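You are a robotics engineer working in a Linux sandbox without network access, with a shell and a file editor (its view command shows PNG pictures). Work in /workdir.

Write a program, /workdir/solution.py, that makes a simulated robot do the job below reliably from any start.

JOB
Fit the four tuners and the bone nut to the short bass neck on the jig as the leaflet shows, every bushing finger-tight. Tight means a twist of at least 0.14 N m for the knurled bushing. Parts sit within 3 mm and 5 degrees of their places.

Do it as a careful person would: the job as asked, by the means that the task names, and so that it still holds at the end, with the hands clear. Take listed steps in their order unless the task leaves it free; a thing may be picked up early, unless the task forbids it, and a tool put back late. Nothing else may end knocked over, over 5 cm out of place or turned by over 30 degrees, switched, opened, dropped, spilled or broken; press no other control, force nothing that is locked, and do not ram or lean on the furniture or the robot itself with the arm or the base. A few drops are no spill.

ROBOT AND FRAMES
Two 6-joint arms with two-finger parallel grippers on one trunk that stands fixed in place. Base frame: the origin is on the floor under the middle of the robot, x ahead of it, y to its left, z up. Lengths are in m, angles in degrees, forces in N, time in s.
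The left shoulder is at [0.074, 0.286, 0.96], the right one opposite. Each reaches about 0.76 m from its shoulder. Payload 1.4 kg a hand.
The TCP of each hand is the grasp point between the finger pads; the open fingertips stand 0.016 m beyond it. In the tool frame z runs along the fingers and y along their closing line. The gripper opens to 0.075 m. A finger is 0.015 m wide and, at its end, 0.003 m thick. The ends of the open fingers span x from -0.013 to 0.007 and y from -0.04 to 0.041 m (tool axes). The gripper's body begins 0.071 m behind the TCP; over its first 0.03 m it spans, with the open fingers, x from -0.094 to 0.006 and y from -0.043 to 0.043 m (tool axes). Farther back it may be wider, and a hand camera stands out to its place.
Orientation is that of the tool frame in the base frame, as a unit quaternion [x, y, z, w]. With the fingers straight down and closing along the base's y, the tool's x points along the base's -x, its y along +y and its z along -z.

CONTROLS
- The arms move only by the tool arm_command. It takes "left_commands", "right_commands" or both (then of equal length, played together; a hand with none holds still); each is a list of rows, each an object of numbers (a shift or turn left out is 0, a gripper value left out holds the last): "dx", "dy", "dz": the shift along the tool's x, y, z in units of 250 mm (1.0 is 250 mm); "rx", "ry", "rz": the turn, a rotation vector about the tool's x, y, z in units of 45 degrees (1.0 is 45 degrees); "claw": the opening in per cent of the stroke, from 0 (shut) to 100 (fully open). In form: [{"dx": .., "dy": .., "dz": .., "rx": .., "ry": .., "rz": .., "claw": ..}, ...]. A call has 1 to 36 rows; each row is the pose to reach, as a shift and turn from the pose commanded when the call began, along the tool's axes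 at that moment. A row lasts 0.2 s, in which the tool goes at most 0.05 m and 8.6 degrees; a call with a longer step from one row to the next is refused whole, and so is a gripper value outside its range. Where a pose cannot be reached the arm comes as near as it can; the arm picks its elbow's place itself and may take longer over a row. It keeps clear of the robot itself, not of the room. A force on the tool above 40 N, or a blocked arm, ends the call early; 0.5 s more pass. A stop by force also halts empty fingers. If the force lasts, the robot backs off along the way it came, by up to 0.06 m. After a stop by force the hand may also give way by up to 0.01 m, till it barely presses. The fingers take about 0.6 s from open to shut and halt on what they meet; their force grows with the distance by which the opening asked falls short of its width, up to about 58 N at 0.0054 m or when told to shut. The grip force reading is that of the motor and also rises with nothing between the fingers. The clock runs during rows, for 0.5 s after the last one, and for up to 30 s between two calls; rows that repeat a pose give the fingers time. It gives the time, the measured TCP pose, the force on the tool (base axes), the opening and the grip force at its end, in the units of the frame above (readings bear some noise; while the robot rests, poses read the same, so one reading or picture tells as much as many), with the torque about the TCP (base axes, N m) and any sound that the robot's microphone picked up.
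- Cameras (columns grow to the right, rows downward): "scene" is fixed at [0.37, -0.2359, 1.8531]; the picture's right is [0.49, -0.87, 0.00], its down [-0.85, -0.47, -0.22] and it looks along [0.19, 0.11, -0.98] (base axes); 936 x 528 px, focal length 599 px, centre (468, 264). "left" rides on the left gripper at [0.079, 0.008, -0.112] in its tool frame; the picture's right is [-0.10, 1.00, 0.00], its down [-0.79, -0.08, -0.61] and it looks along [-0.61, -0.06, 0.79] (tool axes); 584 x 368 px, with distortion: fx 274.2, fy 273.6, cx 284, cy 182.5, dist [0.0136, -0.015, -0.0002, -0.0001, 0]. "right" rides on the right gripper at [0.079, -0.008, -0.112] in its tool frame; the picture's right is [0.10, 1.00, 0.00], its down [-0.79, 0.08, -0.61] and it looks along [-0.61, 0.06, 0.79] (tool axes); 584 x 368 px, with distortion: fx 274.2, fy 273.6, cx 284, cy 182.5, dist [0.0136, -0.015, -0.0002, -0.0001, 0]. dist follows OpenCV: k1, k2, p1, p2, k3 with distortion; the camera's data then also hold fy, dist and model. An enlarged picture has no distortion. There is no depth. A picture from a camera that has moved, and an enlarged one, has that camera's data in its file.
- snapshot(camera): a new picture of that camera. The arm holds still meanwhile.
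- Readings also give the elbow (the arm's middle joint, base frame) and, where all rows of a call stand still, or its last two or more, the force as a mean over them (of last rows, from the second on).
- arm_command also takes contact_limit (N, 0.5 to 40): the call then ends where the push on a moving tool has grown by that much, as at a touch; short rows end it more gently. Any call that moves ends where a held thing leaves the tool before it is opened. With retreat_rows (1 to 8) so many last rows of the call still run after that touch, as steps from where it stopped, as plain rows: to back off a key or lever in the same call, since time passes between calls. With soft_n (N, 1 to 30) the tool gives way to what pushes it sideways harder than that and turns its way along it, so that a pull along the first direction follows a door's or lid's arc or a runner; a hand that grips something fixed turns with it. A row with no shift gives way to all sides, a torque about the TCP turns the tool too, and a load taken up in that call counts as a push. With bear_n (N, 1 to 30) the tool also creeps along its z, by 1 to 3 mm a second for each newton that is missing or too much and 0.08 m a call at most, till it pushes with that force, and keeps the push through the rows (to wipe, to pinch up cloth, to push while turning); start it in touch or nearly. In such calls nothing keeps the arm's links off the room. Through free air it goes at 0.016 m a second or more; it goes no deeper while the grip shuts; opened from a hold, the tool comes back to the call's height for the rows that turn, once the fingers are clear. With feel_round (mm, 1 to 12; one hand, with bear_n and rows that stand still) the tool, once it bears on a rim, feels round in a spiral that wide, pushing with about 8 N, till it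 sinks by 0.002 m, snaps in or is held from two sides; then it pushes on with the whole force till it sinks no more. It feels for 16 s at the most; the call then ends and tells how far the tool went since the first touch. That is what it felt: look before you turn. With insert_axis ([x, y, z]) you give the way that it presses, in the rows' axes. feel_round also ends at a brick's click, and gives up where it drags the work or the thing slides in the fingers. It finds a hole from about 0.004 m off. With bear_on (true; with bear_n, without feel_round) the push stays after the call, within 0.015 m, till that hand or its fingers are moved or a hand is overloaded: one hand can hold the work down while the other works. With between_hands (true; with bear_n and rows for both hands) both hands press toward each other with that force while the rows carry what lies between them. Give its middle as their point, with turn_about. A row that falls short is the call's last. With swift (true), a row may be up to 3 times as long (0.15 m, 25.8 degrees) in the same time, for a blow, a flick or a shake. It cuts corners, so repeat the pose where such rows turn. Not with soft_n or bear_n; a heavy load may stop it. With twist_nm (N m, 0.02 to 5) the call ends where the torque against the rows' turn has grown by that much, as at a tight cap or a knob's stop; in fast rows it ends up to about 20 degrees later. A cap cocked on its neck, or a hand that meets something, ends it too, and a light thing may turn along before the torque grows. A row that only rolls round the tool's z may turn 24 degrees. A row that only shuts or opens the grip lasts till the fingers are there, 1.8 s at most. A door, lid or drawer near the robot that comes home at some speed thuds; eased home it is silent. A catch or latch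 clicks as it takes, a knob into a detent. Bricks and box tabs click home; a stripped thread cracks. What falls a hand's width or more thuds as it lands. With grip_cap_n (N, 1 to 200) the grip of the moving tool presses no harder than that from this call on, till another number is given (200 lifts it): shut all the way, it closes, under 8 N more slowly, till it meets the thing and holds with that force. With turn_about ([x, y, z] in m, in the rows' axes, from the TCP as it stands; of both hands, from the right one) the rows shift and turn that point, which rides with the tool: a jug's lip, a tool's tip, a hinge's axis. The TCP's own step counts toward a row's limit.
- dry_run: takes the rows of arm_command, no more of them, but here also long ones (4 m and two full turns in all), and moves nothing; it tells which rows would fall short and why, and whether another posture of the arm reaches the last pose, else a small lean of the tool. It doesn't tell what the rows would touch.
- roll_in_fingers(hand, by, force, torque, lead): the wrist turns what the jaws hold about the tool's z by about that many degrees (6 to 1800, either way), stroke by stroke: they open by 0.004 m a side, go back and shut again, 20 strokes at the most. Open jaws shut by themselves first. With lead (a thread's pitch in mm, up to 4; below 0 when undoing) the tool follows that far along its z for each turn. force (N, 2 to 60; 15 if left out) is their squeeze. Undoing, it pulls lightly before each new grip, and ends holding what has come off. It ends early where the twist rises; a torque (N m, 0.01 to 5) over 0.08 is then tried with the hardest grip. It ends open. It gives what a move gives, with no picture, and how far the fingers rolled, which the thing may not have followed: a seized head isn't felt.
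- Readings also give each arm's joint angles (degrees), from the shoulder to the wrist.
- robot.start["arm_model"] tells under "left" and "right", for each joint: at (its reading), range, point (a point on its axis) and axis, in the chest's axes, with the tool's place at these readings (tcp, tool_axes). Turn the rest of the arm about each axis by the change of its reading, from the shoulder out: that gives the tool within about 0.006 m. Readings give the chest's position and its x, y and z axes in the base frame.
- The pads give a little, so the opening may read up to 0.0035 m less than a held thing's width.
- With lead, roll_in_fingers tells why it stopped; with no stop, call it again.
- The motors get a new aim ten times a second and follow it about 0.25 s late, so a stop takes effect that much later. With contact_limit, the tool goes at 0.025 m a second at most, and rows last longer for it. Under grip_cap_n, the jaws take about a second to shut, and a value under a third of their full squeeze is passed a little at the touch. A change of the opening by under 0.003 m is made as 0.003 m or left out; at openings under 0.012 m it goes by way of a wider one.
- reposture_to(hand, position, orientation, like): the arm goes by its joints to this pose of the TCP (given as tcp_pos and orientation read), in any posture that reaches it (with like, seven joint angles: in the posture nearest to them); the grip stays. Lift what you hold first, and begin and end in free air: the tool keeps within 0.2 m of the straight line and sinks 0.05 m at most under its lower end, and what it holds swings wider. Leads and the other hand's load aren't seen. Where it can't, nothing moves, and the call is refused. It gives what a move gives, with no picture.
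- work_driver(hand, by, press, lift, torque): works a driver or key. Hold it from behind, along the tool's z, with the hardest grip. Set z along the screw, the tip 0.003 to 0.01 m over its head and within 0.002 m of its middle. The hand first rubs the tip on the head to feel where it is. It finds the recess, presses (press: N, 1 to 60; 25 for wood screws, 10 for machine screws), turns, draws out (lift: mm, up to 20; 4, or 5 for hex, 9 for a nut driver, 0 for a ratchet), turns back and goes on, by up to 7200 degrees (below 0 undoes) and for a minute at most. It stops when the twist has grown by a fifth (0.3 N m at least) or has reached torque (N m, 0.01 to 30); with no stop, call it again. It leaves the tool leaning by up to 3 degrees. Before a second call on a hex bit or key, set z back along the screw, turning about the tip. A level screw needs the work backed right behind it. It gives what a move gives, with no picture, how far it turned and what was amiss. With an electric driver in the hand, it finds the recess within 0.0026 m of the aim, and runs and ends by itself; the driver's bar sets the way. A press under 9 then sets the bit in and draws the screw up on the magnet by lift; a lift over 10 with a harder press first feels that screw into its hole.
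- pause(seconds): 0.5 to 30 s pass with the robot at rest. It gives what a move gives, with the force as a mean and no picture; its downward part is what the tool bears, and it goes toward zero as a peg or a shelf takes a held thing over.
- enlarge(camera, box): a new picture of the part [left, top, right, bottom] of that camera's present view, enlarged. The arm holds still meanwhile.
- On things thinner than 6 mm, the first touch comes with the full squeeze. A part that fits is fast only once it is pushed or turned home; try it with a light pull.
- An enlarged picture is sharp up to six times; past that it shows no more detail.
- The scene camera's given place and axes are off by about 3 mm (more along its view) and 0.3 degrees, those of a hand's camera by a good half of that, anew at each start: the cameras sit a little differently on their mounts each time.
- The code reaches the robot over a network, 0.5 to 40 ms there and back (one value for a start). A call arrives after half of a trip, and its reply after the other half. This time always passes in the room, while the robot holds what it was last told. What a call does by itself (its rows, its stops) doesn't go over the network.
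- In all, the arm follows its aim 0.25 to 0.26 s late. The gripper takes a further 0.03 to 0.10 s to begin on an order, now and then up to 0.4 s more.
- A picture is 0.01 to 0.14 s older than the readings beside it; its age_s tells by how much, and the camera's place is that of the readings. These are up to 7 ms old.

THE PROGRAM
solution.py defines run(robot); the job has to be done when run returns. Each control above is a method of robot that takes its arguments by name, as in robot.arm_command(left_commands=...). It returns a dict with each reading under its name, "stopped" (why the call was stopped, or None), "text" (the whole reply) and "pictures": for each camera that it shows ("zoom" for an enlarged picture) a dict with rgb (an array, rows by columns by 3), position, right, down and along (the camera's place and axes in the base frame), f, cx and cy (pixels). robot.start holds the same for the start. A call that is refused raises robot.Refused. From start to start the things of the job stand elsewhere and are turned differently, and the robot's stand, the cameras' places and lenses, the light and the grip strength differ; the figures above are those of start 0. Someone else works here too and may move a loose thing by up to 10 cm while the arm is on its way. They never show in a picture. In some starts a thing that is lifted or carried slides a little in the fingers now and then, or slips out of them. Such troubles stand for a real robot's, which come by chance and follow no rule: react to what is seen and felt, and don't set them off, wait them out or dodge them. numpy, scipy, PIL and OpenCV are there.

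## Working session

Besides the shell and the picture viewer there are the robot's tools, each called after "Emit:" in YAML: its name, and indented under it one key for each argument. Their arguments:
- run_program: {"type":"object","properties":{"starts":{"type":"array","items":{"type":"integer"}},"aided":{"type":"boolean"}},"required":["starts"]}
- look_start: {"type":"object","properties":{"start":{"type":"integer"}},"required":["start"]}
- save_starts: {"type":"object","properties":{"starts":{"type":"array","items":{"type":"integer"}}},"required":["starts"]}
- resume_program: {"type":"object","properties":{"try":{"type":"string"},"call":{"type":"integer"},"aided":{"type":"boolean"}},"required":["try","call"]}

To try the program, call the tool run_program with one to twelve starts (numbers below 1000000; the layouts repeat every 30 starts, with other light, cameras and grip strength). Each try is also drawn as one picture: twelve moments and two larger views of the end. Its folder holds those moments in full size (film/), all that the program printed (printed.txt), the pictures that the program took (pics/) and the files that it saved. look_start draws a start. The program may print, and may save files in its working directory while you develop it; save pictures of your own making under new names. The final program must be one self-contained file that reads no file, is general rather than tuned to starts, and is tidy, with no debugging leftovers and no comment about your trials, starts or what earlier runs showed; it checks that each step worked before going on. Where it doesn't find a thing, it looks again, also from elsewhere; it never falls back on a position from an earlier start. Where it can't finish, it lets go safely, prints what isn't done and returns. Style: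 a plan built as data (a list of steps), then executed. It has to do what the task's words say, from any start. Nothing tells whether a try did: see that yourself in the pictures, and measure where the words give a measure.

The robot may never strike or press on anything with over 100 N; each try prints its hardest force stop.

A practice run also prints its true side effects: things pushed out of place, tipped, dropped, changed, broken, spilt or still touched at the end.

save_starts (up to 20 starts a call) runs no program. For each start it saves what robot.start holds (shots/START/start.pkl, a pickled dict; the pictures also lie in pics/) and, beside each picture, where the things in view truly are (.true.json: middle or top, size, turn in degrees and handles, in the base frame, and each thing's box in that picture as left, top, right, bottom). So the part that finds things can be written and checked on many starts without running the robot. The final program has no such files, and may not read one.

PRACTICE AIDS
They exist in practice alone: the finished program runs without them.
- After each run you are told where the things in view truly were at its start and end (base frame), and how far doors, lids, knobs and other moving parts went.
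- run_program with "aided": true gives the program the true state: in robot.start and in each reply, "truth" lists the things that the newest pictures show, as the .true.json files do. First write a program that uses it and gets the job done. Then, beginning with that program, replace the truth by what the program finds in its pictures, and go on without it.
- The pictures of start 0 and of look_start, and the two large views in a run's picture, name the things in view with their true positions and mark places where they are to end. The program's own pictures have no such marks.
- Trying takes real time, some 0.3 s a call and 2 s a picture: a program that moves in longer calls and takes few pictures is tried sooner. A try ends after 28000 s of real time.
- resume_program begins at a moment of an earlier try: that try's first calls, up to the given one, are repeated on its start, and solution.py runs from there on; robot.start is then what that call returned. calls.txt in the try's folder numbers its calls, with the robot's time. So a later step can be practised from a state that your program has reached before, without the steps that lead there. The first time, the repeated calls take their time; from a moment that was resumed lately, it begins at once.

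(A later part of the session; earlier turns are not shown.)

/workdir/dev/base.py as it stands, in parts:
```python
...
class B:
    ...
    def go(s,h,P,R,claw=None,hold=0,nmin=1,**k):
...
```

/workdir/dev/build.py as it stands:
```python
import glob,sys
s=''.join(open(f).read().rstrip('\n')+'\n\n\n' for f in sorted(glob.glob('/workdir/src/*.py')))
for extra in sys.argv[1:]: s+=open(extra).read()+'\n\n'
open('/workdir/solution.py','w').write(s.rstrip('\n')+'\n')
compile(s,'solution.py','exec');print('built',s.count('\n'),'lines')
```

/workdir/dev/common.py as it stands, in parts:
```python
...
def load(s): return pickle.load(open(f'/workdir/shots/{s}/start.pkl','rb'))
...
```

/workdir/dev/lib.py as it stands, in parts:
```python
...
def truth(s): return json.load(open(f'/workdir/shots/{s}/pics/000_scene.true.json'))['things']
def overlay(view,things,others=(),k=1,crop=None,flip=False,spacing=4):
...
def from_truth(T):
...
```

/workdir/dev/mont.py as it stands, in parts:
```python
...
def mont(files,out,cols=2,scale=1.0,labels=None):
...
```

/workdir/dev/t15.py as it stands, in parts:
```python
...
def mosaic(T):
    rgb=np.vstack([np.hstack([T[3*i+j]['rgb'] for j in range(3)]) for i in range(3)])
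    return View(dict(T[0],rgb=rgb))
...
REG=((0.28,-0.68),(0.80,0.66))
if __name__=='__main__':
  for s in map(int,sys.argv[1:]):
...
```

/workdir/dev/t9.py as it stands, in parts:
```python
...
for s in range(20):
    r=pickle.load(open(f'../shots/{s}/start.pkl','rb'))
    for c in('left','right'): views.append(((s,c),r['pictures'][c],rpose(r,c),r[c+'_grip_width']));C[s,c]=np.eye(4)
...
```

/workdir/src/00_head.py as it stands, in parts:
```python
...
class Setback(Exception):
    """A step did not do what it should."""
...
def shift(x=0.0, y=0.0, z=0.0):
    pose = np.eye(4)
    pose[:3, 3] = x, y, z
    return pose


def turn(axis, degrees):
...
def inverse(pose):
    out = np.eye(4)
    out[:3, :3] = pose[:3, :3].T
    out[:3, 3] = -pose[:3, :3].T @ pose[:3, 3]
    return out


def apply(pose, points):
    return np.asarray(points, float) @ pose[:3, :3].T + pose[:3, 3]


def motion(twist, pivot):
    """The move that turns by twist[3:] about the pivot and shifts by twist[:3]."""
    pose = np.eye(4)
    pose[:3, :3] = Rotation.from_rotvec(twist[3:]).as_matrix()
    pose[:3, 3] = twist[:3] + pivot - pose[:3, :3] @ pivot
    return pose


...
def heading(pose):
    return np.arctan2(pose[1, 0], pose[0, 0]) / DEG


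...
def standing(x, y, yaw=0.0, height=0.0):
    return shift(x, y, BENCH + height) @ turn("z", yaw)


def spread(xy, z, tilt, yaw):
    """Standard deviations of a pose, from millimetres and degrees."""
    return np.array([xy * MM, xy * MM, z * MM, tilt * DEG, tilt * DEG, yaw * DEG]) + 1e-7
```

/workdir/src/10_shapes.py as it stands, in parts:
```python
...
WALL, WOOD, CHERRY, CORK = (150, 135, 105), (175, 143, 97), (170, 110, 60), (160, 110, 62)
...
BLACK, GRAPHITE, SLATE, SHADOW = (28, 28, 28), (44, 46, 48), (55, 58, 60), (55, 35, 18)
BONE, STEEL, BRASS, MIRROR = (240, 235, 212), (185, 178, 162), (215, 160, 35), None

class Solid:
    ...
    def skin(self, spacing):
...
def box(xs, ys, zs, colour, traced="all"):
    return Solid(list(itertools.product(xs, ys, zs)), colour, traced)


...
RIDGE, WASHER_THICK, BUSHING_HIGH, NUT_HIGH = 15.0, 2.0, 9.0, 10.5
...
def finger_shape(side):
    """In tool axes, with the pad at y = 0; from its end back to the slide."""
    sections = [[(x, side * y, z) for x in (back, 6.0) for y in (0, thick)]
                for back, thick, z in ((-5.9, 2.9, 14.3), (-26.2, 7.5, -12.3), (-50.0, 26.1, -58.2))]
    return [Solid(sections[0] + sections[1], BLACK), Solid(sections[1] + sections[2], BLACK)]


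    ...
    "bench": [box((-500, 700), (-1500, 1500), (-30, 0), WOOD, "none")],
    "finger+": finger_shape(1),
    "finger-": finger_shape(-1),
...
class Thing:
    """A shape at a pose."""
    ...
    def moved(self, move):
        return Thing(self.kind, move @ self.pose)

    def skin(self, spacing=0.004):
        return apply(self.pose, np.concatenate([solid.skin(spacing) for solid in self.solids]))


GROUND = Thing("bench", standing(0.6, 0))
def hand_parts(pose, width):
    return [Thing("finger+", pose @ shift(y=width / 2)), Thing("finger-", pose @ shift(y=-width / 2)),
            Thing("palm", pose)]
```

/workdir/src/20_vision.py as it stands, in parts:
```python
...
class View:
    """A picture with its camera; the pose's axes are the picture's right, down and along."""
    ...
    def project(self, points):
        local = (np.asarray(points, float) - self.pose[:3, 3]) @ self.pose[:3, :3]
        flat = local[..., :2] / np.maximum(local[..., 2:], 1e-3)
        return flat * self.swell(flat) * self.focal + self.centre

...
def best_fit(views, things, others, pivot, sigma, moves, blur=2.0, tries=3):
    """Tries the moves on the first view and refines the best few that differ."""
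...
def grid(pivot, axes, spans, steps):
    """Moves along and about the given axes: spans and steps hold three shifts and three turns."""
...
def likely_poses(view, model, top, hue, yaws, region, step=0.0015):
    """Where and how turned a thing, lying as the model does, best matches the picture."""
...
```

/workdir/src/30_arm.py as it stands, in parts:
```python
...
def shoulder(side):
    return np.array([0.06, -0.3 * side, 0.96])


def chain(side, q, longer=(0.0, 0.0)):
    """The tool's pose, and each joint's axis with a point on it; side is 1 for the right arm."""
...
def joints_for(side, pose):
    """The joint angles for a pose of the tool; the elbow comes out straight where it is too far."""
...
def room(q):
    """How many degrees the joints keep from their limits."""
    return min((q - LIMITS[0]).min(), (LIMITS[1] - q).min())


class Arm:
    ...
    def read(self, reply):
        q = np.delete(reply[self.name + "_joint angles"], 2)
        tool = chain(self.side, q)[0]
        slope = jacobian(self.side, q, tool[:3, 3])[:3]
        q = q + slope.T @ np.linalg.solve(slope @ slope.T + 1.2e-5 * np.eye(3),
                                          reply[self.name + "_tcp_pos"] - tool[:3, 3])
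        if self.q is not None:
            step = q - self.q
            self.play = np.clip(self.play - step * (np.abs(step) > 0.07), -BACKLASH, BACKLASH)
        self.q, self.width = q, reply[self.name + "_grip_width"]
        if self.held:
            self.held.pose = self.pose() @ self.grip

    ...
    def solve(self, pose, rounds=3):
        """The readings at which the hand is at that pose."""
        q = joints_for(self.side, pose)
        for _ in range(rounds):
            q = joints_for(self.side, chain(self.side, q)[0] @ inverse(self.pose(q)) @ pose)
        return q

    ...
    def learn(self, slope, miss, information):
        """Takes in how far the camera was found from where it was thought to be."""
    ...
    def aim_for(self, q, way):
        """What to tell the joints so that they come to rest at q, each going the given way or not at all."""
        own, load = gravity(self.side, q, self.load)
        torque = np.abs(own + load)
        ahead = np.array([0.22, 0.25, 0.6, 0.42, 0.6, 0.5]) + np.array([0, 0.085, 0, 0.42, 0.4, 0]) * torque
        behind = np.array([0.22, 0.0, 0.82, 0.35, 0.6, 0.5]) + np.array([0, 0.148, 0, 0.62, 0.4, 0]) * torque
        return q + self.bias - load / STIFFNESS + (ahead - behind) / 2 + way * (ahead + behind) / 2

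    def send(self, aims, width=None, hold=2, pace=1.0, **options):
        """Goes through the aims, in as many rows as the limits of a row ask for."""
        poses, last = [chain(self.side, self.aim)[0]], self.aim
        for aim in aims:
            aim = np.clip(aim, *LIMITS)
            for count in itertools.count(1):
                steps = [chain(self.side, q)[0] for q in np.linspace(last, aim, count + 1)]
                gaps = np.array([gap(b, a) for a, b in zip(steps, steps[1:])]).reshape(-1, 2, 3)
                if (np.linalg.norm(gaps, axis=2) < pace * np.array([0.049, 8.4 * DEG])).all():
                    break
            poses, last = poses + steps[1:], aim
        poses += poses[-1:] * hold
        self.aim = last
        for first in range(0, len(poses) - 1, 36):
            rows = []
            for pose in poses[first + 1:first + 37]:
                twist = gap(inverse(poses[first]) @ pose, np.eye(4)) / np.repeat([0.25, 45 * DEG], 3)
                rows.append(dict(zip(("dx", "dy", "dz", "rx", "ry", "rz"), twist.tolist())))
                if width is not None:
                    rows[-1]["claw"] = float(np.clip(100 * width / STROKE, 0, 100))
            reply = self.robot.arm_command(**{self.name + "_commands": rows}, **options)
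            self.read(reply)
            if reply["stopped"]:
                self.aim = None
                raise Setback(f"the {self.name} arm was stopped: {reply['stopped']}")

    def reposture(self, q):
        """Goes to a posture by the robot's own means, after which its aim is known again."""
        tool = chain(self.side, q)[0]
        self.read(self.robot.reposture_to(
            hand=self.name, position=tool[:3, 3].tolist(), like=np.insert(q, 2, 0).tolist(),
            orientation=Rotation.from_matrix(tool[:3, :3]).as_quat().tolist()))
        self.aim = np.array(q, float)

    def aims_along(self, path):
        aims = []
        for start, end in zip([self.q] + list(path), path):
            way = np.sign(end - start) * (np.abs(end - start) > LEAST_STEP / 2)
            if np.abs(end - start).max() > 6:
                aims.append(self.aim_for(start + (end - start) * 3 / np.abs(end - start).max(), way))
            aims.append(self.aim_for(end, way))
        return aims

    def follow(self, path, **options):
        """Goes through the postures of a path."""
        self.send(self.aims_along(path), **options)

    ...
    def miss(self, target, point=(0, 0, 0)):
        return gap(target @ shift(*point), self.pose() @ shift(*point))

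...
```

View /tmp/a.png

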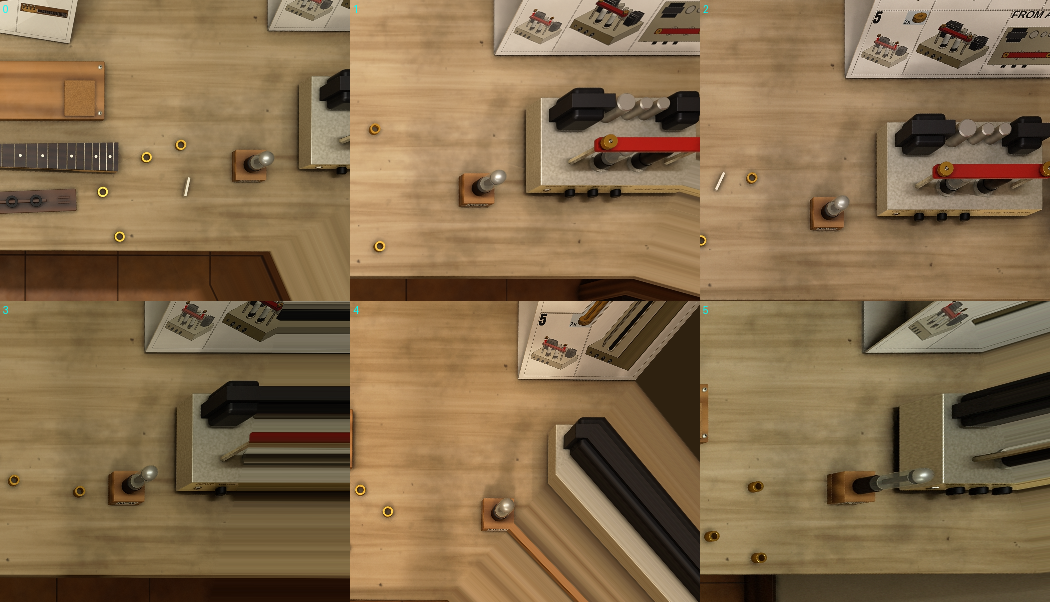

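```bash
cd /workdir && python - <<'E'
import re
p='src/10_shapes.py';s=open(p).read()
s=s.replace('''    "finger+": finger_shape(1),''','''    "rear": [box((85, 400), (-1200, 600), (0, 250), WALL, "none")],
    "side": [box((-170, 400), (-600, 0), (0, 105), WALL, "none"),
             box((-170, 400), (-600, -90), (0, 200), WALL, "none")],
    "finger+": finger_shape(1),''')
s=s.replace('''            Thing("palm", pose)]
''','''            Thing("palm", pose)]


@functools.lru_cache(None)
def hand_skin(width):
    parts = hand_parts(np.eye(4), width) + [Thing("camera", np.eye(4))]
    return np.concatenate([part.skin(0.003 if "finger" in part.kind else 0.008) for part in parts])


class Relief:
    """How high the things stand over each square millimetre of the bench, with a margin round them."""

    CORNER, SIZE = np.array([0.0, -0.9]), np.array([1000, 1800])

    def __init__(self, things, margin):
        heights = np.zeros(self.SIZE, np.float32)
        solids = [apply(thing.pose, solid.corners) for thing in things for solid in thing.solids]
        for corners in sorted(solids, key=lambda corners: corners[:, 2].max()):
            outline = cv2.convexHull(self.cells(corners)[:, ::-1].copy())
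            cv2.fillConvexPoly(heights, outline, float(corners[:, 2].max() - BENCH))
        disc = cv2.getStructuringElement(cv2.MORPH_ELLIPSE, (2 * round(margin / MM) + 1,) * 2)
        self.heights = cv2.dilate(heights, disc)

    def cells(self, points):
        return np.clip(np.round((points[:, :2] - self.CORNER) / MM), 0, self.SIZE - 1).astype(np.int32)

    def headroom(self, points):
        return (points[:, 2] - BENCH - self.heights[tuple(self.cells(points).T)]).min()
''')
open(p,'w').write(s)
E
cat > src/40_cell.py <<'E'
# ---------------------------------------------------------------- the bench and what is on it

WORK_AREA = np.array([(0.28, -0.68), (0.80, 0.66)])

# For each kind: how many there are, the height of its top, the hues in which it stands out,
# the headings to try, and the share of its edges that has to be seen.
SEARCH = {
    "jig": (1, 22, [(-1, 0, 0)], range(-12, 13, 3), 0.5),
    "neck": (1, 24, [(0.8, 0.55, -0.3)], range(-42, 43, 3), 0.5),
    "rest": (1, 6, [(-0.6, -0.6, -0.4)], range(-45, 46, 3), 0.5),
    "tuner": (4, 12, [(-0.3, 0.2, 0.9)], range(0, 360, 10), 0.5),
    "nut": (1, NUT_HIGH, [(0, 0.4, 0.9)], range(0, 180, 10), 0.5),
    "bushing": (4, BUSHING_HIGH, [(0.6, 0.3, -0.75), (0.35, 0, -1)], [0], 0.6),
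    "washer": (4, RIDGE + WASHER_THICK, [(-1, 0, 1)], [0], 0.3),
}


def hand_pose(place, yaw, lean):
    """A hand with a level closing line whose fingers lean from straight down toward a heading."""
    return shift(*place) @ turn("z", yaw) @ turn("y", 180 - lean)


class Cell:
    """The robot with its arms, the loose things, and those that have been fitted."""

    def __init__(self, robot):
        self.robot, self.arms = robot, [Arm(robot, "left"), Arm(robot, "right")]
        self.loose, self.fitted, self.walls, self.scene = [], {}, [], None

    @property
    def things(self):
        return self.loose + list(self.fitted.values())

    @property
    def jig(self):
        return self.fitted["jig", 0]

    def relief(self, margin, without=None):
        return Relief([thing for thing in self.things + self.walls if thing is not without], margin)

    # ---- from above

    def enlarged(self, left, top, width, height):
        reply = self.robot.enlarge(camera="scene", box=[left, top, left + width, top + height])
        return reply["pictures"]["zoom"]

    def panorama(self):
        """The whole view of the scene camera, three times as sharp."""
        self.scene = self.scene or View(self.robot.snapshot(camera="scene")["pictures"]["scene"])
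        width, height = (self.scene.size // 3).tolist()
        tiles = [[self.enlarged(j * width, i * height, width, height) for j in range(3)] for i in range(3)]
        return View(dict(tiles[0][0], rgb=np.vstack([np.hstack([t["rgb"] for t in row]) for row in tiles])))

    def close_up(self, place):
        size = self.scene.size // 6
        corner = np.clip(self.scene.project(place) - size / 2, 0, self.scene.size - size).astype(int)
        return View(self.enlarged(*corner.tolist(), *size.tolist()))

    def find(self, view, kind, count, region=WORK_AREA):
        """The loose things of a kind that a picture shows, apart from those that are known."""
        _, top, hues, yaws, least = SEARCH[kind]
        model = Thing(kind, standing(0, 0, 0, RIDGE * MM * (kind == "washer")))
        taken = Relief([t for t in self.things if (kind, t.kind) != ("washer", "rest")], 0.005)
        free_turn = len(yaws) > 1
        span = 0.6 * DEG * (yaws[1] - yaws[0]) if free_turn else 0
        found = []
        for hue in hues:
            poses = [(pose, score) for pose, score in likely_poses(view, model, top, hue, yaws, region)
                     if taken.headroom(np.array([(*pose[:2, 3], BENCH + MM)])) > 0]
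            for pose, score in poses[:2 * count + 2]:
                thing = Thing(kind, pose)
                moves = grid(thing.place, np.eye(3), (0.003, 0.003, 0, 0, 0, span), (MM, MM, 0, 0, 0, span / 3))
                fit = best_fit([view], [thing], self.things + [GROUND], thing.place,
                               spread(5, 0, 0, 5 * free_turn), moves, 1.5, 2)
                if fit.quality > least:
                    found.append((score * fit.quality, thing.moved(fit.move)))
        chosen = []
        for _, thing in sorted(found, key=lambda entry: -entry[0]):
            if len(chosen) < count and all(np.linalg.norm(thing.place - t.place) > 0.018 for t in chosen):
                chosen.append(thing)
        return chosen

    def survey(self):
        """Finds all loose things anew, with the arms out of the way."""
        for arm in self.arms:
            self.park(arm)
        view, self.loose = self.panorama(), []
        for kind, (count, *_) in SEARCH.items():
            count -= sum(key[0] == kind for key in self.fitted)
            found = self.find(view, kind, count) if count else []
            if kind != "jig":
                self.loose += found
            elif found:
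                self.fitted["jig", 0] = found[0]
            elif count:
                raise Setback("the jig is not to be seen")
        if not self.walls:
            rightmost = min(thing.skin()[:, 1].min() for thing in self.things)
            self.walls = [Thing("rear", self.jig.pose), Thing("side", standing(self.jig.place[0], rightmost - 0.05))]

    # ---- from the hands

    def hand_view(self, arm):
        view = View(self.robot.snapshot(camera=arm.name)["pictures"][arm.name])
        if arm.mount is None:
            tool = chain(arm.side, arm.q)[0]
            fingers = hand_parts(tool, arm.width)
            moves = grid(tool[:3, 3], view.pose[:3, :3], (0.004, 0.004, 0, 0, 0, 0), (MM,) * 6)
            fit = best_fit([view], fingers, [], view.pose[:3, 3], spread(1.2, 1.2, 0.15, 0.15), moves)
            arm.mount = inverse(tool) @ inverse(fit.move) @ view.pose
        return view

    def look(self, arm, anchors=None):
        """Learns where a hand is from what its camera shows of the anchors (of all things, if none are named)."""
        view = self.hand_view(arm)
        view.pose, slope, doubt = arm.eye()
        eye, axes = view.pose[:3, 3], view.pose[:3, :3]
        hand = hand_parts(arm.pose(), arm.width) + [arm.held] * bool(arm.held) + [GROUND]
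        sight = np.sqrt(np.trace(doubt[3:, 3:]) / 3 + np.trace(doubt[:3, :3]) / 3 / 0.15 ** 2)
        for span in (min(4 * sight, 7.2 * DEG), 7.2 * DEG):
            moves = grid(eye, axes, (0, 0, 0, span, span, 0.6 * span), np.array([0, 0, 0, 0.6, 0.6, 1.5]) * DEG)
            fit = best_fit([view], self.things, hand, eye, doubt + np.diag(spread(2, 2, 0.5, 0.5) ** 2), moves, 2.5)
            if fit.quality > 0.45:
                break
        else:
            raise Setback(f"the {arm.name} camera does not show what it should")
        anchors = anchors or self.things
        others = [thing.moved(fit.move) for thing in self.things if thing not in anchors]
        fit = Fit([view], anchors, others + hand, eye, spread(10, 10, 3, 3), (3, 1.5), fit.move)
        arm.learn(slope, gap(inverse(fit.move) @ view.pose, view.pose), fit.information)
        view.pose = arm.pose() @ arm.mount
        return view

    def refit(self, arm, views, thing, sigma, span=0.004):
        """Corrects the pose of one thing and tells what share of its edges is seen."""
        others = [t for t in self.things if t is not thing] + hand_parts(arm.pose(), arm.width) + [GROUND]
        moves = grid(thing.place, np.eye(3), (span, span, span * (thing is arm.held), 0, 0, 0), (span / 4,) * 6)
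        fit = best_fit(views, [thing], others, thing.place, sigma, moves)
        if fit.quality > 0.3:
            thing.pose = fit.move @ thing.pose
            if thing is arm.held:
                arm.grip = inverse(arm.pose()) @ thing.pose
        return fit.quality

    # ---- getting about

    def travel(self, arm, goal, **options):
        """Takes an arm to a posture, no higher over the things than it must go."""
        relief, points = self.relief(0.012), hand_skin(STROKE)
        if arm.held:
            points = np.vstack([points, apply(inverse(arm.pose()), arm.held.skin())])
        heights = [arm.pose(q)[2, 3] for q in (arm.q, goal)]
        for level in min(heights) + np.arange(0, 0.2, 0.015):
            ends = [np.clip(arm.solve(shift(z=level - z) @ arm.pose(q)), *LIMITS) if z < level else q
                    for q, z in zip((arm.q, goal), heights)]
            path = list(ends)
            for parked, other in (ends, ends[::-1]):
                if parked[0] < FOLDED[0] + 10 < other[0]:
                    path.insert(1, np.r_[other[0], FOLDED[1:]])
            postures = np.concatenate([np.linspace(a, b, 20) for a, b in zip(path, path[1:])])
            if all(relief.headroom(apply(arm.pose(q), points)) > 0.012 for q in postures):
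                return arm.follow(path[heights[0] >= level:] + [goal] * bool(heights[1] < level), **options)
        raise Setback(f"the {arm.name} arm has no clear way")

    def park(self, arm):
        if arm.aim is None:
            arm.reposture(FOLDED)
        elif np.abs(arm.q - FOLDED).max() > 5:
            self.travel(arm, FOLDED)

    def take_turn(self, arm):
        """Parks the other arm; an arm that has not worked yet first looks round to learn its errors."""
        self.park(self.arms[arm is self.arms[0]])
        if arm.mount is not None:
            return
        toward = apply(self.jig.pose, (-0.1, -0.25 - 0.15 * arm.side, 0)) - shoulder(arm.side)
        bearing = np.arctan2(toward[1], toward[0]) / DEG
        for radius, height, yaw, lean in ((0.38, 0.15, 0, 5), (0.46, 0.14, 30, 30), (0.5, 0.13, -25, 40)):
            place = apply(standing(*shoulder(arm.side)[:2], bearing), (radius, 0, height))
            self.travel(arm, arm.solve(hand_pose(place, bearing + yaw, lean)), width=STROKE, hold=4)
            self.look(arm)
E
cat > dev/dbg.py <<'E'
import pickle, time, copy, os, traceback
np.set_printoptions(linewidth=200, suppress=True, precision=1)
LOG = []
class Spy:
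    def __init__(s, robot):
        s.r, s.n, s.t, s.truth, s.start, s.Refused, s.last = robot, 0, 0.0, None, robot.start, robot.Refused, robot.start
    def __getattr__(s, name):
        def call(**k):
            s.n += 1
            r = getattr(s.r, name)(**k)
            if "time_s" in r: s.t = r["time_s"]; s.last = r
            if r.get("truth"): s.truth = r["truth"]
            t = r.get("text", "")
            if r.get("stopped") or "sound" in t.lower() or "heard" in t.lower():
                P("  !", r.get("stopped"), [l for l in t.split("\n") if "sound" in l.lower() or "heard" in l.lower()])
            return r
        return call
SPY = None
def P(*a):
    print("[%d %.0fs]" % (SPY.n, SPY.t), *a, flush=True)
def six(g): return np.r_[g[:3] / MM, g[3:] / DEG]
def pack(view):
    return dict(jpg=cv2.imencode(".jpg", view.rgb, [1, 95])[1], pose=view.pose.copy(), focal=view.focal, centre=view.centre, bend=view.bend)
def state(cell):
    ids = {id(t): k for k, t in cell.fitted.items()}
    return dict(loose=[(t.kind, t.pose.copy()) for t in cell.loose], fitted={k: t.pose.copy() for k, t in cell.fitted.items()},
        walls=[(t.kind, t.pose.copy()) for t in cell.walls],
        arms=[dict({k: copy.deepcopy(v) for k, v in a.__dict__.items() if k not in ("robot", "held")}, held=a.held and a.held.kind) for a in cell.arms])
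def restore(cell, st):
    cell.loose = [Thing(*t) for t in st["loose"]]; cell.walls = [Thing(*t) for t in st["walls"]]
    cell.fitted = {k: Thing(k[0], p) for k, p in st["fitted"].items()}
    for a, d in zip(cell.arms, st["arms"]):
        a.__dict__.update(copy.deepcopy(d))
        if a.held: a.held = Thing(a.held, a.pose() @ a.grip)
def note(cell, tag, arm=None, view=None, **k):
    LOG.append(dict(tag=tag, n=SPY.n, t=SPY.t, arm=arm and arm.name, view=view and pack(view), state=state(cell), truth=SPY.truth, **k))
def dump(): pickle.dump(LOG, open("log.pkl", "wb"))
_look, _refit, _close_up, _settle, _learn = Cell.look, Cell.refit, Cell.close_up, Arm.settle, Arm.learn
_Fit = Fit.__init__
LASTFIT = []
def fit_init(self, *a, **k):
    _Fit(self, *a, **k); LASTFIT[:] = [self]
Fit.__init__ = fit_init
def look(self, arm, *a, **k):
    before, t0, hv = arm.pose() , time.process_time(), self.hand_view
    seen = []
    self.hand_view = lambda arm: seen.append(hv(arm)) or seen[0]
    try:
        view = _look(self, arm, *a, **k)
    finally:
        del self.hand_view
        f = LASTFIT[0]
        P("look", arm.name[0], six(gap(arm.pose(), before)), "q %.2f n %d cpu %.1f" % (f.quality, f.count, time.process_time() - t0))
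        note(self, "look", arm, seen[0])
    return view
def refit(self, arm, views, thing, *a, **k):
    before = thing.pose
    q = _refit(self, arm, views, thing, *a, **k)
    P(" refit", thing.kind, six(gap(thing.pose, before)), "q %.2f n %d" % (q, LASTFIT[0].count))
    if LOG and LOG[-1]["n"] == SPY.n: LOG[-1]["after"] = state(self)
    return q
def close_up(self, place):
    view = _close_up(self, place); note(self, "zoom", None, view); return view
def settle(self, target, tolerance, point=(0, 0, 0), *a, **k):
    n, m = SPY.n, self.miss(target, point)
    ok = _settle(self, target, tolerance, point, *a, **k)
    P(" settle", six(m), "->", six(self.miss(target, point)), SPY.n - n, "steps", "" if ok else "FAILED")
    return ok
Cell.look, Cell.refit, Cell.close_up, Arm.settle = look, refit, close_up, settle
def begin(robot):
    global SPY
    SPY = Spy(robot)
    return Cell(SPY)
E
cat > dev/e1.py <<'E'
def run(robot):
    cell = begin(robot)
    try:
        cell.survey()
        P([(t.kind, (t.place[:2] / MM).round().tolist()) for t in cell.things])
        note(cell, "survey")
        arm = cell.arms[0]
        cell.take_turn(arm)
        # touch the bench at a free spot with several leans
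        for lean in (10, 45, 60, 72):
            rel = cell.relief(0.02); best = None
            for x in np.arange(0.36, 0.62, 0.02):
                for y in np.arange(-0.1, cell.jig.place[1] + 0.14, 0.02):
                    for yaw in (-60, -30, 0, 30):
                        T = hand_pose((x, y, BENCH + 0.02), yaw, lean)
                        pts = apply(T, hand_skin(0.04)); low = pts[:, 2].min(); T = shift(z=BENCH - low) @ T; pts[:, 2] += BENCH - low
                        if pts[pts[:, 2] < BENCH + 0.02, 0].min() < cell.jig.place[0] - 0.295: continue
                        if rel.headroom(pts) < -1e-4: continue
                        r = room(arm.solve(T, 1)) - abs(yaw) / 10
                        if best is None or r > best[0]: best = (r, T)
            if best is None or best[0] < 0: P("no spot", lean); continue
            T = best[1]; P("lean", lean, T[:3, 3] / MM, best[0])
            cell.travel(arm, arm.solve(shift(z=0.05) @ T), width=0.04); cell.look(arm)
            arm.follow([arm.solve(shift(z=0.018) @ T)], pace=0.5); cell.look(arm)
            arm.settle(shift(z=0.012) @ T, spread(1, 1, 1, 1)); cell.look(arm); cell.close_up(T[:3, 3])
            for k in range(11):
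                arm.send([arm.aim + arm.dip(0.004)])
                pts = apply(arm.pose(), hand_skin(0.04)); i = pts[:, 2].argmin()
                P("   low %.1f at" % ((pts[i, 2] - BENCH) / MM), hand_skin(0.04)[i] / MM, "lag", arm.aim - arm.q, "F", SPY.last["left_ft_force"])
            cell.look(arm); P("   low after look %.1f" % ((apply(arm.pose(), hand_skin(0.04))[:, 2].min() - BENCH) / MM))
            arm.follow([arm.solve(shift(z=0.05) @ T)], pace=0.5)
        cell.take_turn(cell.arms[1])
        cell.park(cell.arms[1])
    except Exception:
        traceback.print_exc()
    dump()
E
python dev/build.py dev/dbg.py dev/e1.py && cd dev && cat > t19.py <<'E'
from t15 import *
class R: start=pickle.load(open('../shots/0/start.pkl','rb'))
for s in (0,1,2,3,4,5,6,7,8,10,11,14):
    c=Cell(R);v=mosaic(pickle.load(open(f'../runs/009_start{s}/tiles.pkl','rb')));c.panorama=lambda:v;c.park=lambda a:None
    t0=time.time();c.survey();TR=from_truth(truth(s))
    print(s,'%.0fs'%(time.time()-t0),len(c.things),[(t.kind,t.place) for t in c.loose if min([np.linalg.norm(t.place-o.place) for o in TR if o.kind==t.kind]+[9])>.015],[o.kind for o in TR if min([np.linalg.norm(t.place-o.place) for t in c.loose if o.kind==t.kind]+[9])>.015])
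E
python t19.py
```

```text
built 1102 lines
0 7s 16 [] []
1 7s 16 [] []
2 7s 16 [] []
3 6s 16 [] []
4 7s 16 [] []
5 7s 16 [] []
6 7s 16 [] []
7 6s 16 [] []
8 7s 16 [] []
10 7s 15 [] ['bushing']
11 7s 16 [] []
14 7s 16 [] []
```

Emit:
run_program:
  starts: [1,0]
  aided: true

```text
start 1: the program ran to its end; ended at 4 s after 12 calls; force stops 0; side effects: none; picture: runs/010_start1/film.png
truly, at the start (base frame, m): short bass neck middle [0.529, 0.241, 0.754], turned -92.0 degrees; bone nut middle [0.488, -0.161, 0.745], turned 88.0 degrees; bass tuner middle [0.425, 0.506, 0.766], turned 176.0 degrees; washer middle [0.435, 0.116, 0.756], turned -90.0 degrees; bass tuner middle [0.426, 0.393, 0.766], turned -111.0 degrees; washer middle [0.436, 0.068, 0.756], turned -90.0 degrees; bass tuner middle [0.42, 0.318, 0.766], turned -69.0 degrees; washer middle [0.436, 0.02, 0.756], turned -90.0 degrees; bass tuner middle [0.416, 0.21, 0.766], turned 90.0 degrees; washer middle [0.436, -0.028, 0.756], turned -90.0 degrees; knurled bushing middle [0.407, -0.254, 0.744], turned 35.0 degrees; knurled bushing middle [0.504, -0.098, 0.744], turned -122.0 degrees; knurled bushing middle [0.375, -0.091, 0.744], turned 75.0 degrees; knurled bushing middle [0.642, -0.244, 0.744], turned 43.0 degrees; washer rest middle [0.436, 0.016, 0.747], turned -90.0 degrees; valve middle [0.518, -0.445, 0.793], turned -90.0 degrees
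truly, at the end (base frame, m): short bass neck middle [0.529, 0.241, 0.754], turned -92.0 degrees; bone nut middle [0.488, -0.161, 0.745], turned 88.0 degrees; bass tuner middle [0.425, 0.506, 0.766], turned 176.0 degrees; washer middle [0.435, 0.116, 0.756], turned -90.0 degrees; bass tuner middle [0.426, 0.393, 0.766], turned -111.0 degrees; washer middle [0.436, 0.068, 0.756], turned -90.0 degrees; bass tuner middle [0.42, 0.318, 0.766], turned -69.0 degrees; washer middle [0.436, 0.02, 0.756], turned -90.0 degrees; bass tuner middle [0.416, 0.21, 0.766], turned 90.0 degrees; washer middle [0.436, -0.028, 0.756], turned -90.0 degrees; knurled bushing middle [0.407, -0.254, 0.744], turned 35.0 degrees; knurled bushing middle [0.504, -0.098, 0.744], turned -122.0 degrees; knurled bushing middle [0.375, -0.091, 0.744], turned 75.0 degrees; knurled bushing middle [0.642, -0.244, 0.744], turned 43.0 degrees
[12 4s] [('neck', [556.0, 499.0]), ('rest', [437.0, 111.0]), ('tuner', [409.0, 394.0]), ('tuner', [404.0, 306.0]), ('tuner', [438.0, 204.0]), ('tuner', [428.0, 520.0]), ('nut', [490.0, -166.0]), ('bushing', [644.0, -249.0]), ('bushing', [409.0, -259.0]), ('bushing', [506.0, -103.0]), ('bushing', [377.0, -96.0]), ('washer', [437.0, 111.0]), ('washer', [437.0, 63.0]), ('washer', [434.0, -31.0]), ('washer', [434.0, 16.0]), ('jig', [662.0, 409.0])]
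Traceback (most recent call last):
  File "solution.py", line 1072, in run
    cell.take_turn(arm)
    ~~~~~~~~~~~~~~^^^^^
  File "solution.py", line 986, in take_turn
    self.travel(arm, arm.solve(hand_pose(place, bearing + yaw, lean)), width=STROKE, hold=4)
    ~~~~~~~~~~~^^^^^^^^^^^^^^^^^^^^^^^^^^^^^^^^^^^^^^^^^^^^^^^^^^^^^^^^^^^^^^^^^^^^^^^^^^^^^
  File "solution.py", line 968, in travel
    return arm.follow(path[heights[0] >= level:] + [goal] * bool(heights[1] < level), **options)
                      ~~~~^^^^^^^^^^^^^^^^^^^^^^
TypeError: slice indices must be integers or None or have an __index__ method

start 0: the program ran to its end; ended at 4 s after 12 calls; force stops 0; side effects: none; picture: runs/010_start0/film.png
truly, at the start (base frame, m): short bass neck middle [0.579, -0.139, 0.755], turned -90.0 degrees; bone nut middle [0.526, -0.572, 0.745], turned -102.0 degrees; bass tuner middle [0.454, 0.005, 0.766], turned 114.0 degrees; washer middle [0.49, -0.126, 0.756], turned -88.0 degrees; bass tuner middle [0.495, 0.109, 0.766], turned -177.0 degrees; washer middle [0.492, -0.174, 0.756], turned -88.0 degrees; bass tuner middle [0.509, 0.226, 0.766], turned 55.0 degrees; washer middle [0.494, -0.222, 0.756], turned -88.0 degrees; bass tuner middle [0.422, -0.12, 0.766], turned 171.0 degrees; washer middle [0.496, -0.27, 0.756], turned -88.0 degrees; knurled bushing middle [0.61, -0.56, 0.744], turned -7.0 degrees; knurled bushing middle [0.426, -0.438, 0.744], turned -102.0 degrees; knurled bushing middle [0.515, -0.404, 0.744], turned 174.0 degrees; knurled bushing middle [0.585, -0.491, 0.744], turned -39.0 degrees; washer rest middle [0.494, -0.226, 0.747], turned -88.0 degrees; valve middle [0.568, -0.695, 0.793], turned -90.0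 degrees
truly, at the end (base frame, m): short bass neck middle [0.579, -0.139, 0.755], turned -90.0 degrees; bone nut middle [0.526, -0.572, 0.745], turned -102.0 degrees; bass tuner middle [0.454, 0.005, 0.766], turned 114.0 degrees; washer middle [0.49, -0.126, 0.756], turned -88.0 degrees; bass tuner middle [0.495, 0.109, 0.766], turned -177.0 degrees; washer middle [0.492, -0.174, 0.756], turned -88.0 degrees; bass tuner middle [0.509, 0.226, 0.766], turned 55.0 degrees; washer middle [0.494, -0.222, 0.756], turned -88.0 degrees; bass tuner middle [0.422, -0.12, 0.766], turned 171.0 degrees; washer middle [0.496, -0.27, 0.756], turned -88.0 degrees; knurled bushing middle [0.61, -0.56, 0.744], turned -7.0 degrees; knurled bushing middle [0.426, -0.438, 0.744], turned -102.0 degrees; knurled bushing middle [0.515, -0.404, 0.744], turned 174.0 degrees; knurled bushing middle [0.585, -0.491, 0.744], turned -39.0 degrees
[12 3s] [('neck', [603.0, 123.0]), ('rest', [493.0, -127.0]), ('tuner', [428.0, -100.0]), ('tuner', [476.0, 12.0]), ('tuner', [498.0, 128.0]), ('tuner', [530.0, 213.0]), ('nut', [527.0, -573.0]), ('bushing', [586.0, -492.0]), ('bushing', [428.0, -438.0]), ('bushing', [611.0, -561.0]), ('bushing', [517.0, -405.0]), ('washer', [495.0, -175.0]), ('washer', [493.0, -127.0]), ('washer', [497.0, -223.0]), ('washer', [499.0, -271.0]), ('jig', [715.0, 164.0])]
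Traceback (most recent call last):
  File "solution.py", line 1072, in run
    cell.take_turn(arm)
    ~~~~~~~~~~~~~~^^^^^
  File "solution.py", line 986, in take_turn
    self.travel(arm, arm.solve(hand_pose(place, bearing + yaw, lean)), width=STROKE, hold=4)
    ~~~~~~~~~~~^^^^^^^^^^^^^^^^^^^^^^^^^^^^^^^^^^^^^^^^^^^^^^^^^^^^^^^^^^^^^^^^^^^^^^^^^^^^^
  File "solution.py", line 968, in travel
    return arm.follow(path[heights[0] >= level:] + [goal] * bool(heights[1] < level), **options)
                      ~~~~^^^^^^^^^^^^^^^^^^^^^^
TypeError: slice indices must be integers or None or have an __index__ method
```

```bash
cd /workdir/dev && cat > t20.py <<'E'
from t15 import *
class R: start=pickle.load(open('../shots/0/start.pkl','rb'))
s=10
c=Cell(R);v=mosaic(pickle.load(open(f'../runs/009_start{s}/tiles.pkl','rb')));c.panorama=lambda:v;c.park=lambda a:None
c.survey();ims=[]
for o in from_truth(truth(s)):
    if o.kind=='bushing':
        p=v.project(o.place).astype(int);print(o.place,p,v.size);ims.append(overlay(v,[t for t in c.things],[GROUND],3,[max(p[0]-40,0),max(p[1]-40,0),p[0]+40,p[1]+40]))
mont(ims,'/tmp/a.png',4)
E
python t20.py
```

```text
[ 0.43 -0.3   0.74] [1930 1388] [2808 1584]
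[0.41 0.07 0.74] [1442 1035] [2808 1584]
[ 0.45 -0.18  0.74] [1789 1244] [2808 1584]
[ 0.64 -0.32  0.74] [2137 1141] [2808 1584]
```

View /tmp/a.png

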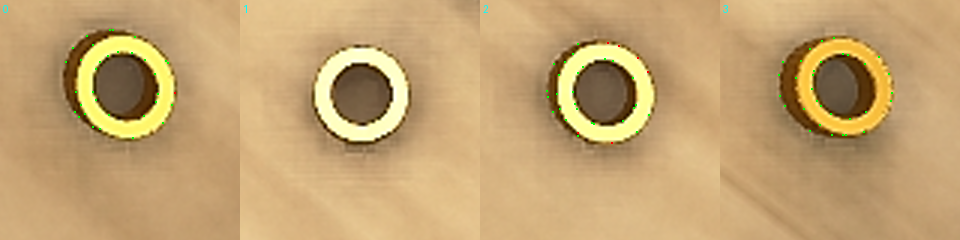

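```bash
cd /workdir && python - <<'E'
p='src/40_cell.py';s=open(p).read()
s=s.replace('''                return arm.follow(path[heights[0] >= level:] + [goal] * bool(heights[1] < level), **options)
''','''                return arm.follow(path + [goal], **options)
''')
open(p,'w').write(s)
p='src/30_arm.py';s=open(p).read()
s=s.replace('''            if np.abs(end - start).max() > 6:
                aims.append(self.aim_for(start + (end - start) * 3 / np.abs(end - start).max(), way))
            aims.append(self.aim_for(end, way))
''','''            if np.abs(end - start).max() > 6:
                aims.append(self.aim_for(start + (end - start) * 3 / np.abs(end - start).max(), way))
            if way.any():
                aims.append(self.aim_for(end, way))
''')
open(p,'w').write(s)
E
cat > dev/mock.py <<'E'
"""Kinematic mock: perfect looks, ideal friction. usage: mock.py start..."""
import sys,pickle,os,numpy as np,time
G={'__name__':'sol'};exec(compile(open('/workdir/solution.py').read(),'/workdir/solution.py','exec'),G)
globals().update({k:v for k,v in G.items() if not k.startswith('__')})
class Robot:
    Refused=RuntimeError
    def __init__(s,n):
        s.start=pickle.load(open(f'/workdir/shots/{n}/start.pkl','rb'));s.r=dict(s.start,stopped=None,text='');s.aim={};s.t=0;s.n=n
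    def put(s,h,q):
        side=1 if h=='right' else -1
        s.r[h+'_joint angles']=np.insert(q,2,0);s.r[h+'_tcp_pos']=chain(side,q)[0][:3,3];s.r['time_s']=s.t
    def reposture_to(s,hand,like,**k):
        s.aim[hand]=np.delete(like,2);s.put(hand,s.aim[hand]);s.t+=2;return dict(s.r)
    def arm_command(s,**k):
        for h in('left','right'):
            rows=k.get(h+'_commands')
            if not rows: continue
            assert len(rows)<=36
            side=1 if h=='right' else -1;T0=chain(side,s.aim[h])[0];q=np.delete(s.r[h+'_joint angles'],2);A=[a for a in CELL[0].arms if a.name==h][0]
            for r in rows:
                T=T0@motion(np.array([r[a] for a in('dx','dy','dz','rx','ry','rz')])*np.repeat([.25,45*DEG],3),np.zeros(3))
                aim=s.aim[h]=joints_for(side,T);s.t+=.2
                for _ in range(2): q=np.clip(q,aim-(A.aim_for(q,1)-q),aim-(A.aim_for(q,-1)-q))
                if 'claw' in r: s.r[h+'_grip_width']=max(r['claw']*.00075,getattr(A,'mock_width',0) if r['claw']<1 else 0)
            s.put(h,q)
        s.t+=.5;return dict(s.r)
    def pause(s,seconds): s.t+=seconds;return dict(s.r)
CELL=[]
def survey(self):
    CELL[:]=[self]
    for a in self.arms: self.park(a)
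    if self.walls: return
    L=pickle.load(open(f'/workdir/dev/layouts.pkl','rb'))[self.robot.r.n if hasattr(self.robot.r,'n') else self.robot.n]
    self.loose=[Thing(*t) for t in L if t[0]!='jig'];self.fitted['jig',0]=[Thing(*t) for t in L if t[0]=='jig'][0]
    rightmost=min(t.skin()[:,1].min() for t in self.things)
    self.walls=[Thing('rear',self.jig.pose),Thing('side',standing(self.jig.place[0],rightmost-.05))]
def look(self,arm,*a,**k): arm.mount=np.eye(4)
Cell.survey=survey;Cell.look=look;Cell.refit=lambda *a,**k:0.9;Cell.close_up=lambda *a:None
if os.path.exists('/workdir/dev/mock_extra.py'): exec(open('/workdir/dev/mock_extra.py').read())
os.makedirs('/tmp/mock',exist_ok=True);os.chdir('/tmp/mock')
for n in sys.argv[1:]:
    t0=time.time();R=Robot(int(n));G['run'](R);print('mock',n,'sim %.0f s, cpu %.0f s'%(R.t,time.time()-t0))
E
cd dev && cat > mklay.py <<'E'
from t15 import *
class R: start=pickle.load(open('../shots/0/start.pkl','rb'))
L={}
for s in range(20):
    st=pickle.load(open(f'../shots/{s}/start.pkl','rb'));f=f'../runs/009_start{s}/tiles.pkl'
    v=mosaic(pickle.load(open(f,'rb'))) if glob.glob(f) else View(st['pictures']['scene'])
    c=Cell(R);j=c.find(v,'jig',1);TR=from_truth(truth(s))
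    if glob.glob(f):
        c.fitted['jig',0]=j[0];n=c.find(v,'neck',1)[0];off=[t for t in TR if t.kind=='neck'][0].place-n.place;j=[j[0].moved(shift(*off))]
    L[s]=[(t.kind,t.pose) for t in TR+j];print(s,len(L[s]),j and (j[0].place*1000).round(),j and round(heading(j[0].pose),1),end=' | ')
pickle.dump(L,open('layouts.pkl','wb'))
E
python mklay.py; cd .. ; python dev/build.py dev/dbg.py dev/e1.py && python dev/mock.py 1 | grep -v '  low' | cut -c1-200
```

```text
0 16 [709. 166. 740.] -0.3 | 1 16 [661. 415. 740.] 0.0 | 2 16 [660. 365. 740.] -0.3 | 3 16 [610. 417. 740.] 0.2 | 4 16 [660. 418. 740.] -0.1 | 5 16 [661. 415. 740.] -0.0 | 6 16 [709. 366. 740.] -0.3 | 7 16 [609. 367. 740.] -0.5 | 8 16 [710. 366. 740.] 0.0 | 9 16 [713. 258. 740.] 0.0 | 10 16 [660. 414. 740.] 0.2 | 11 16 [709. 317. 740.] 0.1 | 12 16 [714. 417. 740.] -0.2 | 13 16 [606. 359. 740.] 0.0 | 14 16 [658. 367. 740.] 0.3 | 15 16 [706. 411. 740.] 0.1 | 16 16 [607. 468. 740.] -0.2 | 17 16 [712. 371. 740.] 0.0 | 18 16 [711. 309. 740.] -0.1 | 19 16 [665. 368. 740.] 0.2 | built 1103 lines
[2 2s] [('neck', [556.0, 505.0]), ('nut', [488.0, -161.0]), ('tuner', [426.0, 526.0]), ('washer', [435.0, 116.0]), ('tuner', [407.0, 400.0]), ('washer', [436.0, 68.0]), ('tuner', [401.0, 311.0]), ('wa
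[5 13s] lean 10 [380.  140.  755.1] 64.015697099172
[8 18s]  settle [-0.2  0.1 -6.7  0.   0.1 -0. ] -> [ 0.1 -0.   0.  -0.1 -0.2 -0. ] 1 steps 
[20 32s] lean 45 [380.    0.  754.4] 53.9868924373075
[23 37s]  settle [-0.  -0.1 -6.  -0.   0.  -0. ] -> [ 0.  -0.1  0.  -0.1 -0.1 -0. ] 1 steps 
[35 51s] no spot 60
[35 51s] lean 72 [580.  200.  797.9] 27.78693959312111
[38 56s]  settle [ 0.1 -0.  -5.8 -0.  -0.   0. ] -> [ 0.3 -0.   0.   0.   0.2  0. ] 1 steps 
mock 1 sim 93 s, cpu 3 s
```

Emit:
run_program:
  starts: [1]
  aided: true

```text
start 1: the program ran to its end; ended at 115 s after 89 calls; force stops 0; side effects: none; picture: runs/011_start1/film.png
truly, at the start (base frame, m): short bass neck middle [0.529, 0.241, 0.754], turned -92.0 degrees; bone nut middle [0.488, -0.161, 0.745], turned 88.0 degrees; bass tuner middle [0.425, 0.506, 0.766], turned 176.0 degrees; washer middle [0.435, 0.116, 0.756], turned -90.0 degrees; bass tuner middle [0.426, 0.393, 0.766], turned -111.0 degrees; washer middle [0.436, 0.068, 0.756], turned -90.0 degrees; bass tuner middle [0.42, 0.318, 0.766], turned -69.0 degrees; washer middle [0.436, 0.02, 0.756], turned -90.0 degrees; bass tuner middle [0.416, 0.21, 0.766], turned 90.0 degrees; washer middle [0.436, -0.028, 0.756], turned -90.0 degrees; knurled bushing middle [0.407, -0.254, 0.744], turned 35.0 degrees; knurled bushing middle [0.504, -0.098, 0.744], turned -122.0 degrees; knurled bushing middle [0.375, -0.091, 0.744], turned 75.0 degrees; knurled bushing middle [0.642, -0.244, 0.744], turned 43.0 degrees; washer rest middle [0.436, 0.016, 0.747], turned -90.0 degrees; valve middle [0.518, -0.445, 0.793], turned -90.0 degrees
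truly, at the end (base frame, m): short bass neck middle [0.529, 0.241, 0.754], turned -92.0 degrees; bone nut middle [0.488, -0.161, 0.745], turned 88.0 degrees; bass tuner middle [0.425, 0.506, 0.766], turned 176.0 degrees; washer middle [0.435, 0.116, 0.756], turned -90.0 degrees; bass tuner middle [0.426, 0.393, 0.766], turned -111.0 degrees; washer middle [0.436, 0.068, 0.756], turned -90.0 degrees; bass tuner middle [0.42, 0.318, 0.766], turned -69.0 degrees; washer middle [0.436, 0.02, 0.756], turned -90.0 degrees; bass tuner middle [0.416, 0.21, 0.766], turned 90.0 degrees; washer middle [0.436, -0.028, 0.756], turned -90.0 degrees; knurled bushing middle [0.407, -0.254, 0.744], turned 35.0 degrees; knurled bushing middle [0.504, -0.098, 0.744], turned -122.0 degrees; knurled bushing middle [0.375, -0.091, 0.744], turned 75.0 degrees; knurled bushing middle [0.642, -0.244, 0.744], turned 43.0 degrees
7  0.2] F [-1.7, 0.7, 3.0]
[53 60s]    low 0.3 at [  6.  -22.9  14.3] lag [-0.   1.7 -0.1  0.1  0.6  0.2] F [-1.8, 2.1, 3.8]
[54 61s]    low 0.1 at [  6.  -22.9  14.3] lag [-0.   2.3 -0.1  0.1  0.6  0.3] F [-2.9, 2.0, 5.9]
[55 62s]    low -0.3 at [  6.  -22.9  14.3] lag [-0.2  2.7 -0.   0.   0.3  0.2] F [-4.4, 4.5, 8.7]
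[56 63s]    low -0.6 at [  6.  -22.9  14.3] lag [-0.4  3.2  0.   0.  -0.2  0.2] F [-5.6, 2.8, 9.9]
[57 64s]    low -0.9 at [  6.  -22.9  14.3] lag [-0.6  3.6  0.1  0.1 -0.7  0.2] F [-6.6, 4.1, 12.4]
[58 65s]    low -1.2 at [  6.  -22.9  14.3] lag [-0.8  4.   0.1  0.1 -1.2  0.2] F [-8.2, 4.3, 14.3]
[59 65s] look l [ 0.2 -0.5  1.5 -0.1  0.  -0.1] q 0.67 n 558 cpu 0.4
[59 65s]    low after look 0.4
[60 68s] no spot 60
[60 68s] lean 72 [520.  -20.  797.9] 45.76172691788162
[62 70s] look l [-0.   0.2 -0.6 -0.  -0.1  0. ] q 0.68 n 313 cpu 0.4
[64 72s] look l [ 0.4 -0.1 -0.2 -0.   0.1 -0. ] q 0.62 n 524 cpu 0.5
[66 74s]  settle [-1.3  1.6 -6.   0.2  0.2  0.1] -> [ 0.8  0.   0.  -0.2 -0.6 -0.2] 2 steps 
[67 74s] look l [-0.2  0.2  0.1 -0.1 -0.2 -0. ] q 0.63 n 486 cpu 0.5
[69 76s]    low 12.7 at [  94.  -23. -102.] lag [-0.   0.4 -0.1  0.8  0.2  0.6] F [0.0, 0.2, 0.2]
[70 77s]    low 12.2 at [  94.   23. -102.] lag [ 0.   0.8 -0.1  0.6  0.2  0.2] F [-0.1, 0.8, 0.9]
[71 78s]    low 12.1 at [  94.   23. -102.] lag [ 0.   1.2 -0.1  0.6  0.2  0.2] F [0.0, 0.7, 1.4]
[72 79s]    low 9.7 at [  94.  -23. -102.] lag [-0.   1.3 -0.2  0.6  0.2  0.3] F [-1.0, -0.4, 1.1]
[73 80s]    low 5.8 at [  94.  -23. -102.] lag [-0.1  1.2 -0.1  0.6  0.1  0.2] F [-1.6, 1.1, 1.3]
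[74 82s]    low 1.7 at [  94.  -23. -102.] lag [-0.1  1.1 -0.1  0.6  0.1  0.2] F [-1.1, 1.2, 1.3]
[75 83s]    low -0.4 at [  94.  -23. -102.] lag [-0.1  1.3 -0.1  0.6  0.1  0.2] F [-2.1, 1.4, 3.8]
[76 84s]    low -0.5 at [  94.  -23. -102.] lag [-0.1  1.7 -0.1  0.6  0.1  0.2] F [-2.2, 1.6, 5.9]
[77 85s]    low -0.8 at [  94.  -23. -102.] lag [-0.1  2.1 -0.1  0.6  0.2  0.2] F [-2.0, 2.5, 6.4]
[78 86s]    low -1.1 at [  94.  -23. -102.] lag [-0.1  2.5  0.   0.5  0.1  0.3] F [-3.6, 3.2, 6.5]
[79 87s]    low -1.2 at [  94.  -23. -102.] lag [-0.1  2.9 -0.   0.5  0.2  0.3] F [-3.5, 3.0, 8.5]
[80 87s] look l [ 0.3  0.1  0.6 -0.   0.1 -0. ] q 0.61 n 407 cpu 0.6
[80 87s]    low after look -0.3
[84 102s] look r [ -3.3 -15.6  -2.9  -3.5   1.2  -4.2] q 0.56 n 824 cpu 0.7
[86 105s] look r [-3.1 -1.3 -0.7 -0.4  0.3  1. ] q 0.57 n 1093 cpu 0.5
[88 108s] look r [ 6.6 -0.8 -1.3  0.6  1.7  0.8] q 0.87 n 1077 cpu 0.4
```

```bash
cd /workdir && sed -i 's/(215, 160, 35), None/(245, 205, 60), None/' src/10_shapes.py && sed -i 's/\[(0.6, 0.3, -0.75), (0.35, 0, -1)\]/[(0.6, 0.3, -0.75), (0.35, 0, -1), (0.7, 0.7, 0)]/' src/40_cell.py && cd dev && python t19.py
```

```text
0 7s 16 [] []
1 7s 16 [] []
2 7s 16 [] []
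3 7s 16 [] []
4 7s 16 [] []
5 8s 16 [] []
6 7s 16 [] []
7 7s 16 [] []
8 8s 16 [] []
10 7s 16 [] []
11 7s 16 [] []
14 7s 15 [] ['bushing']
```

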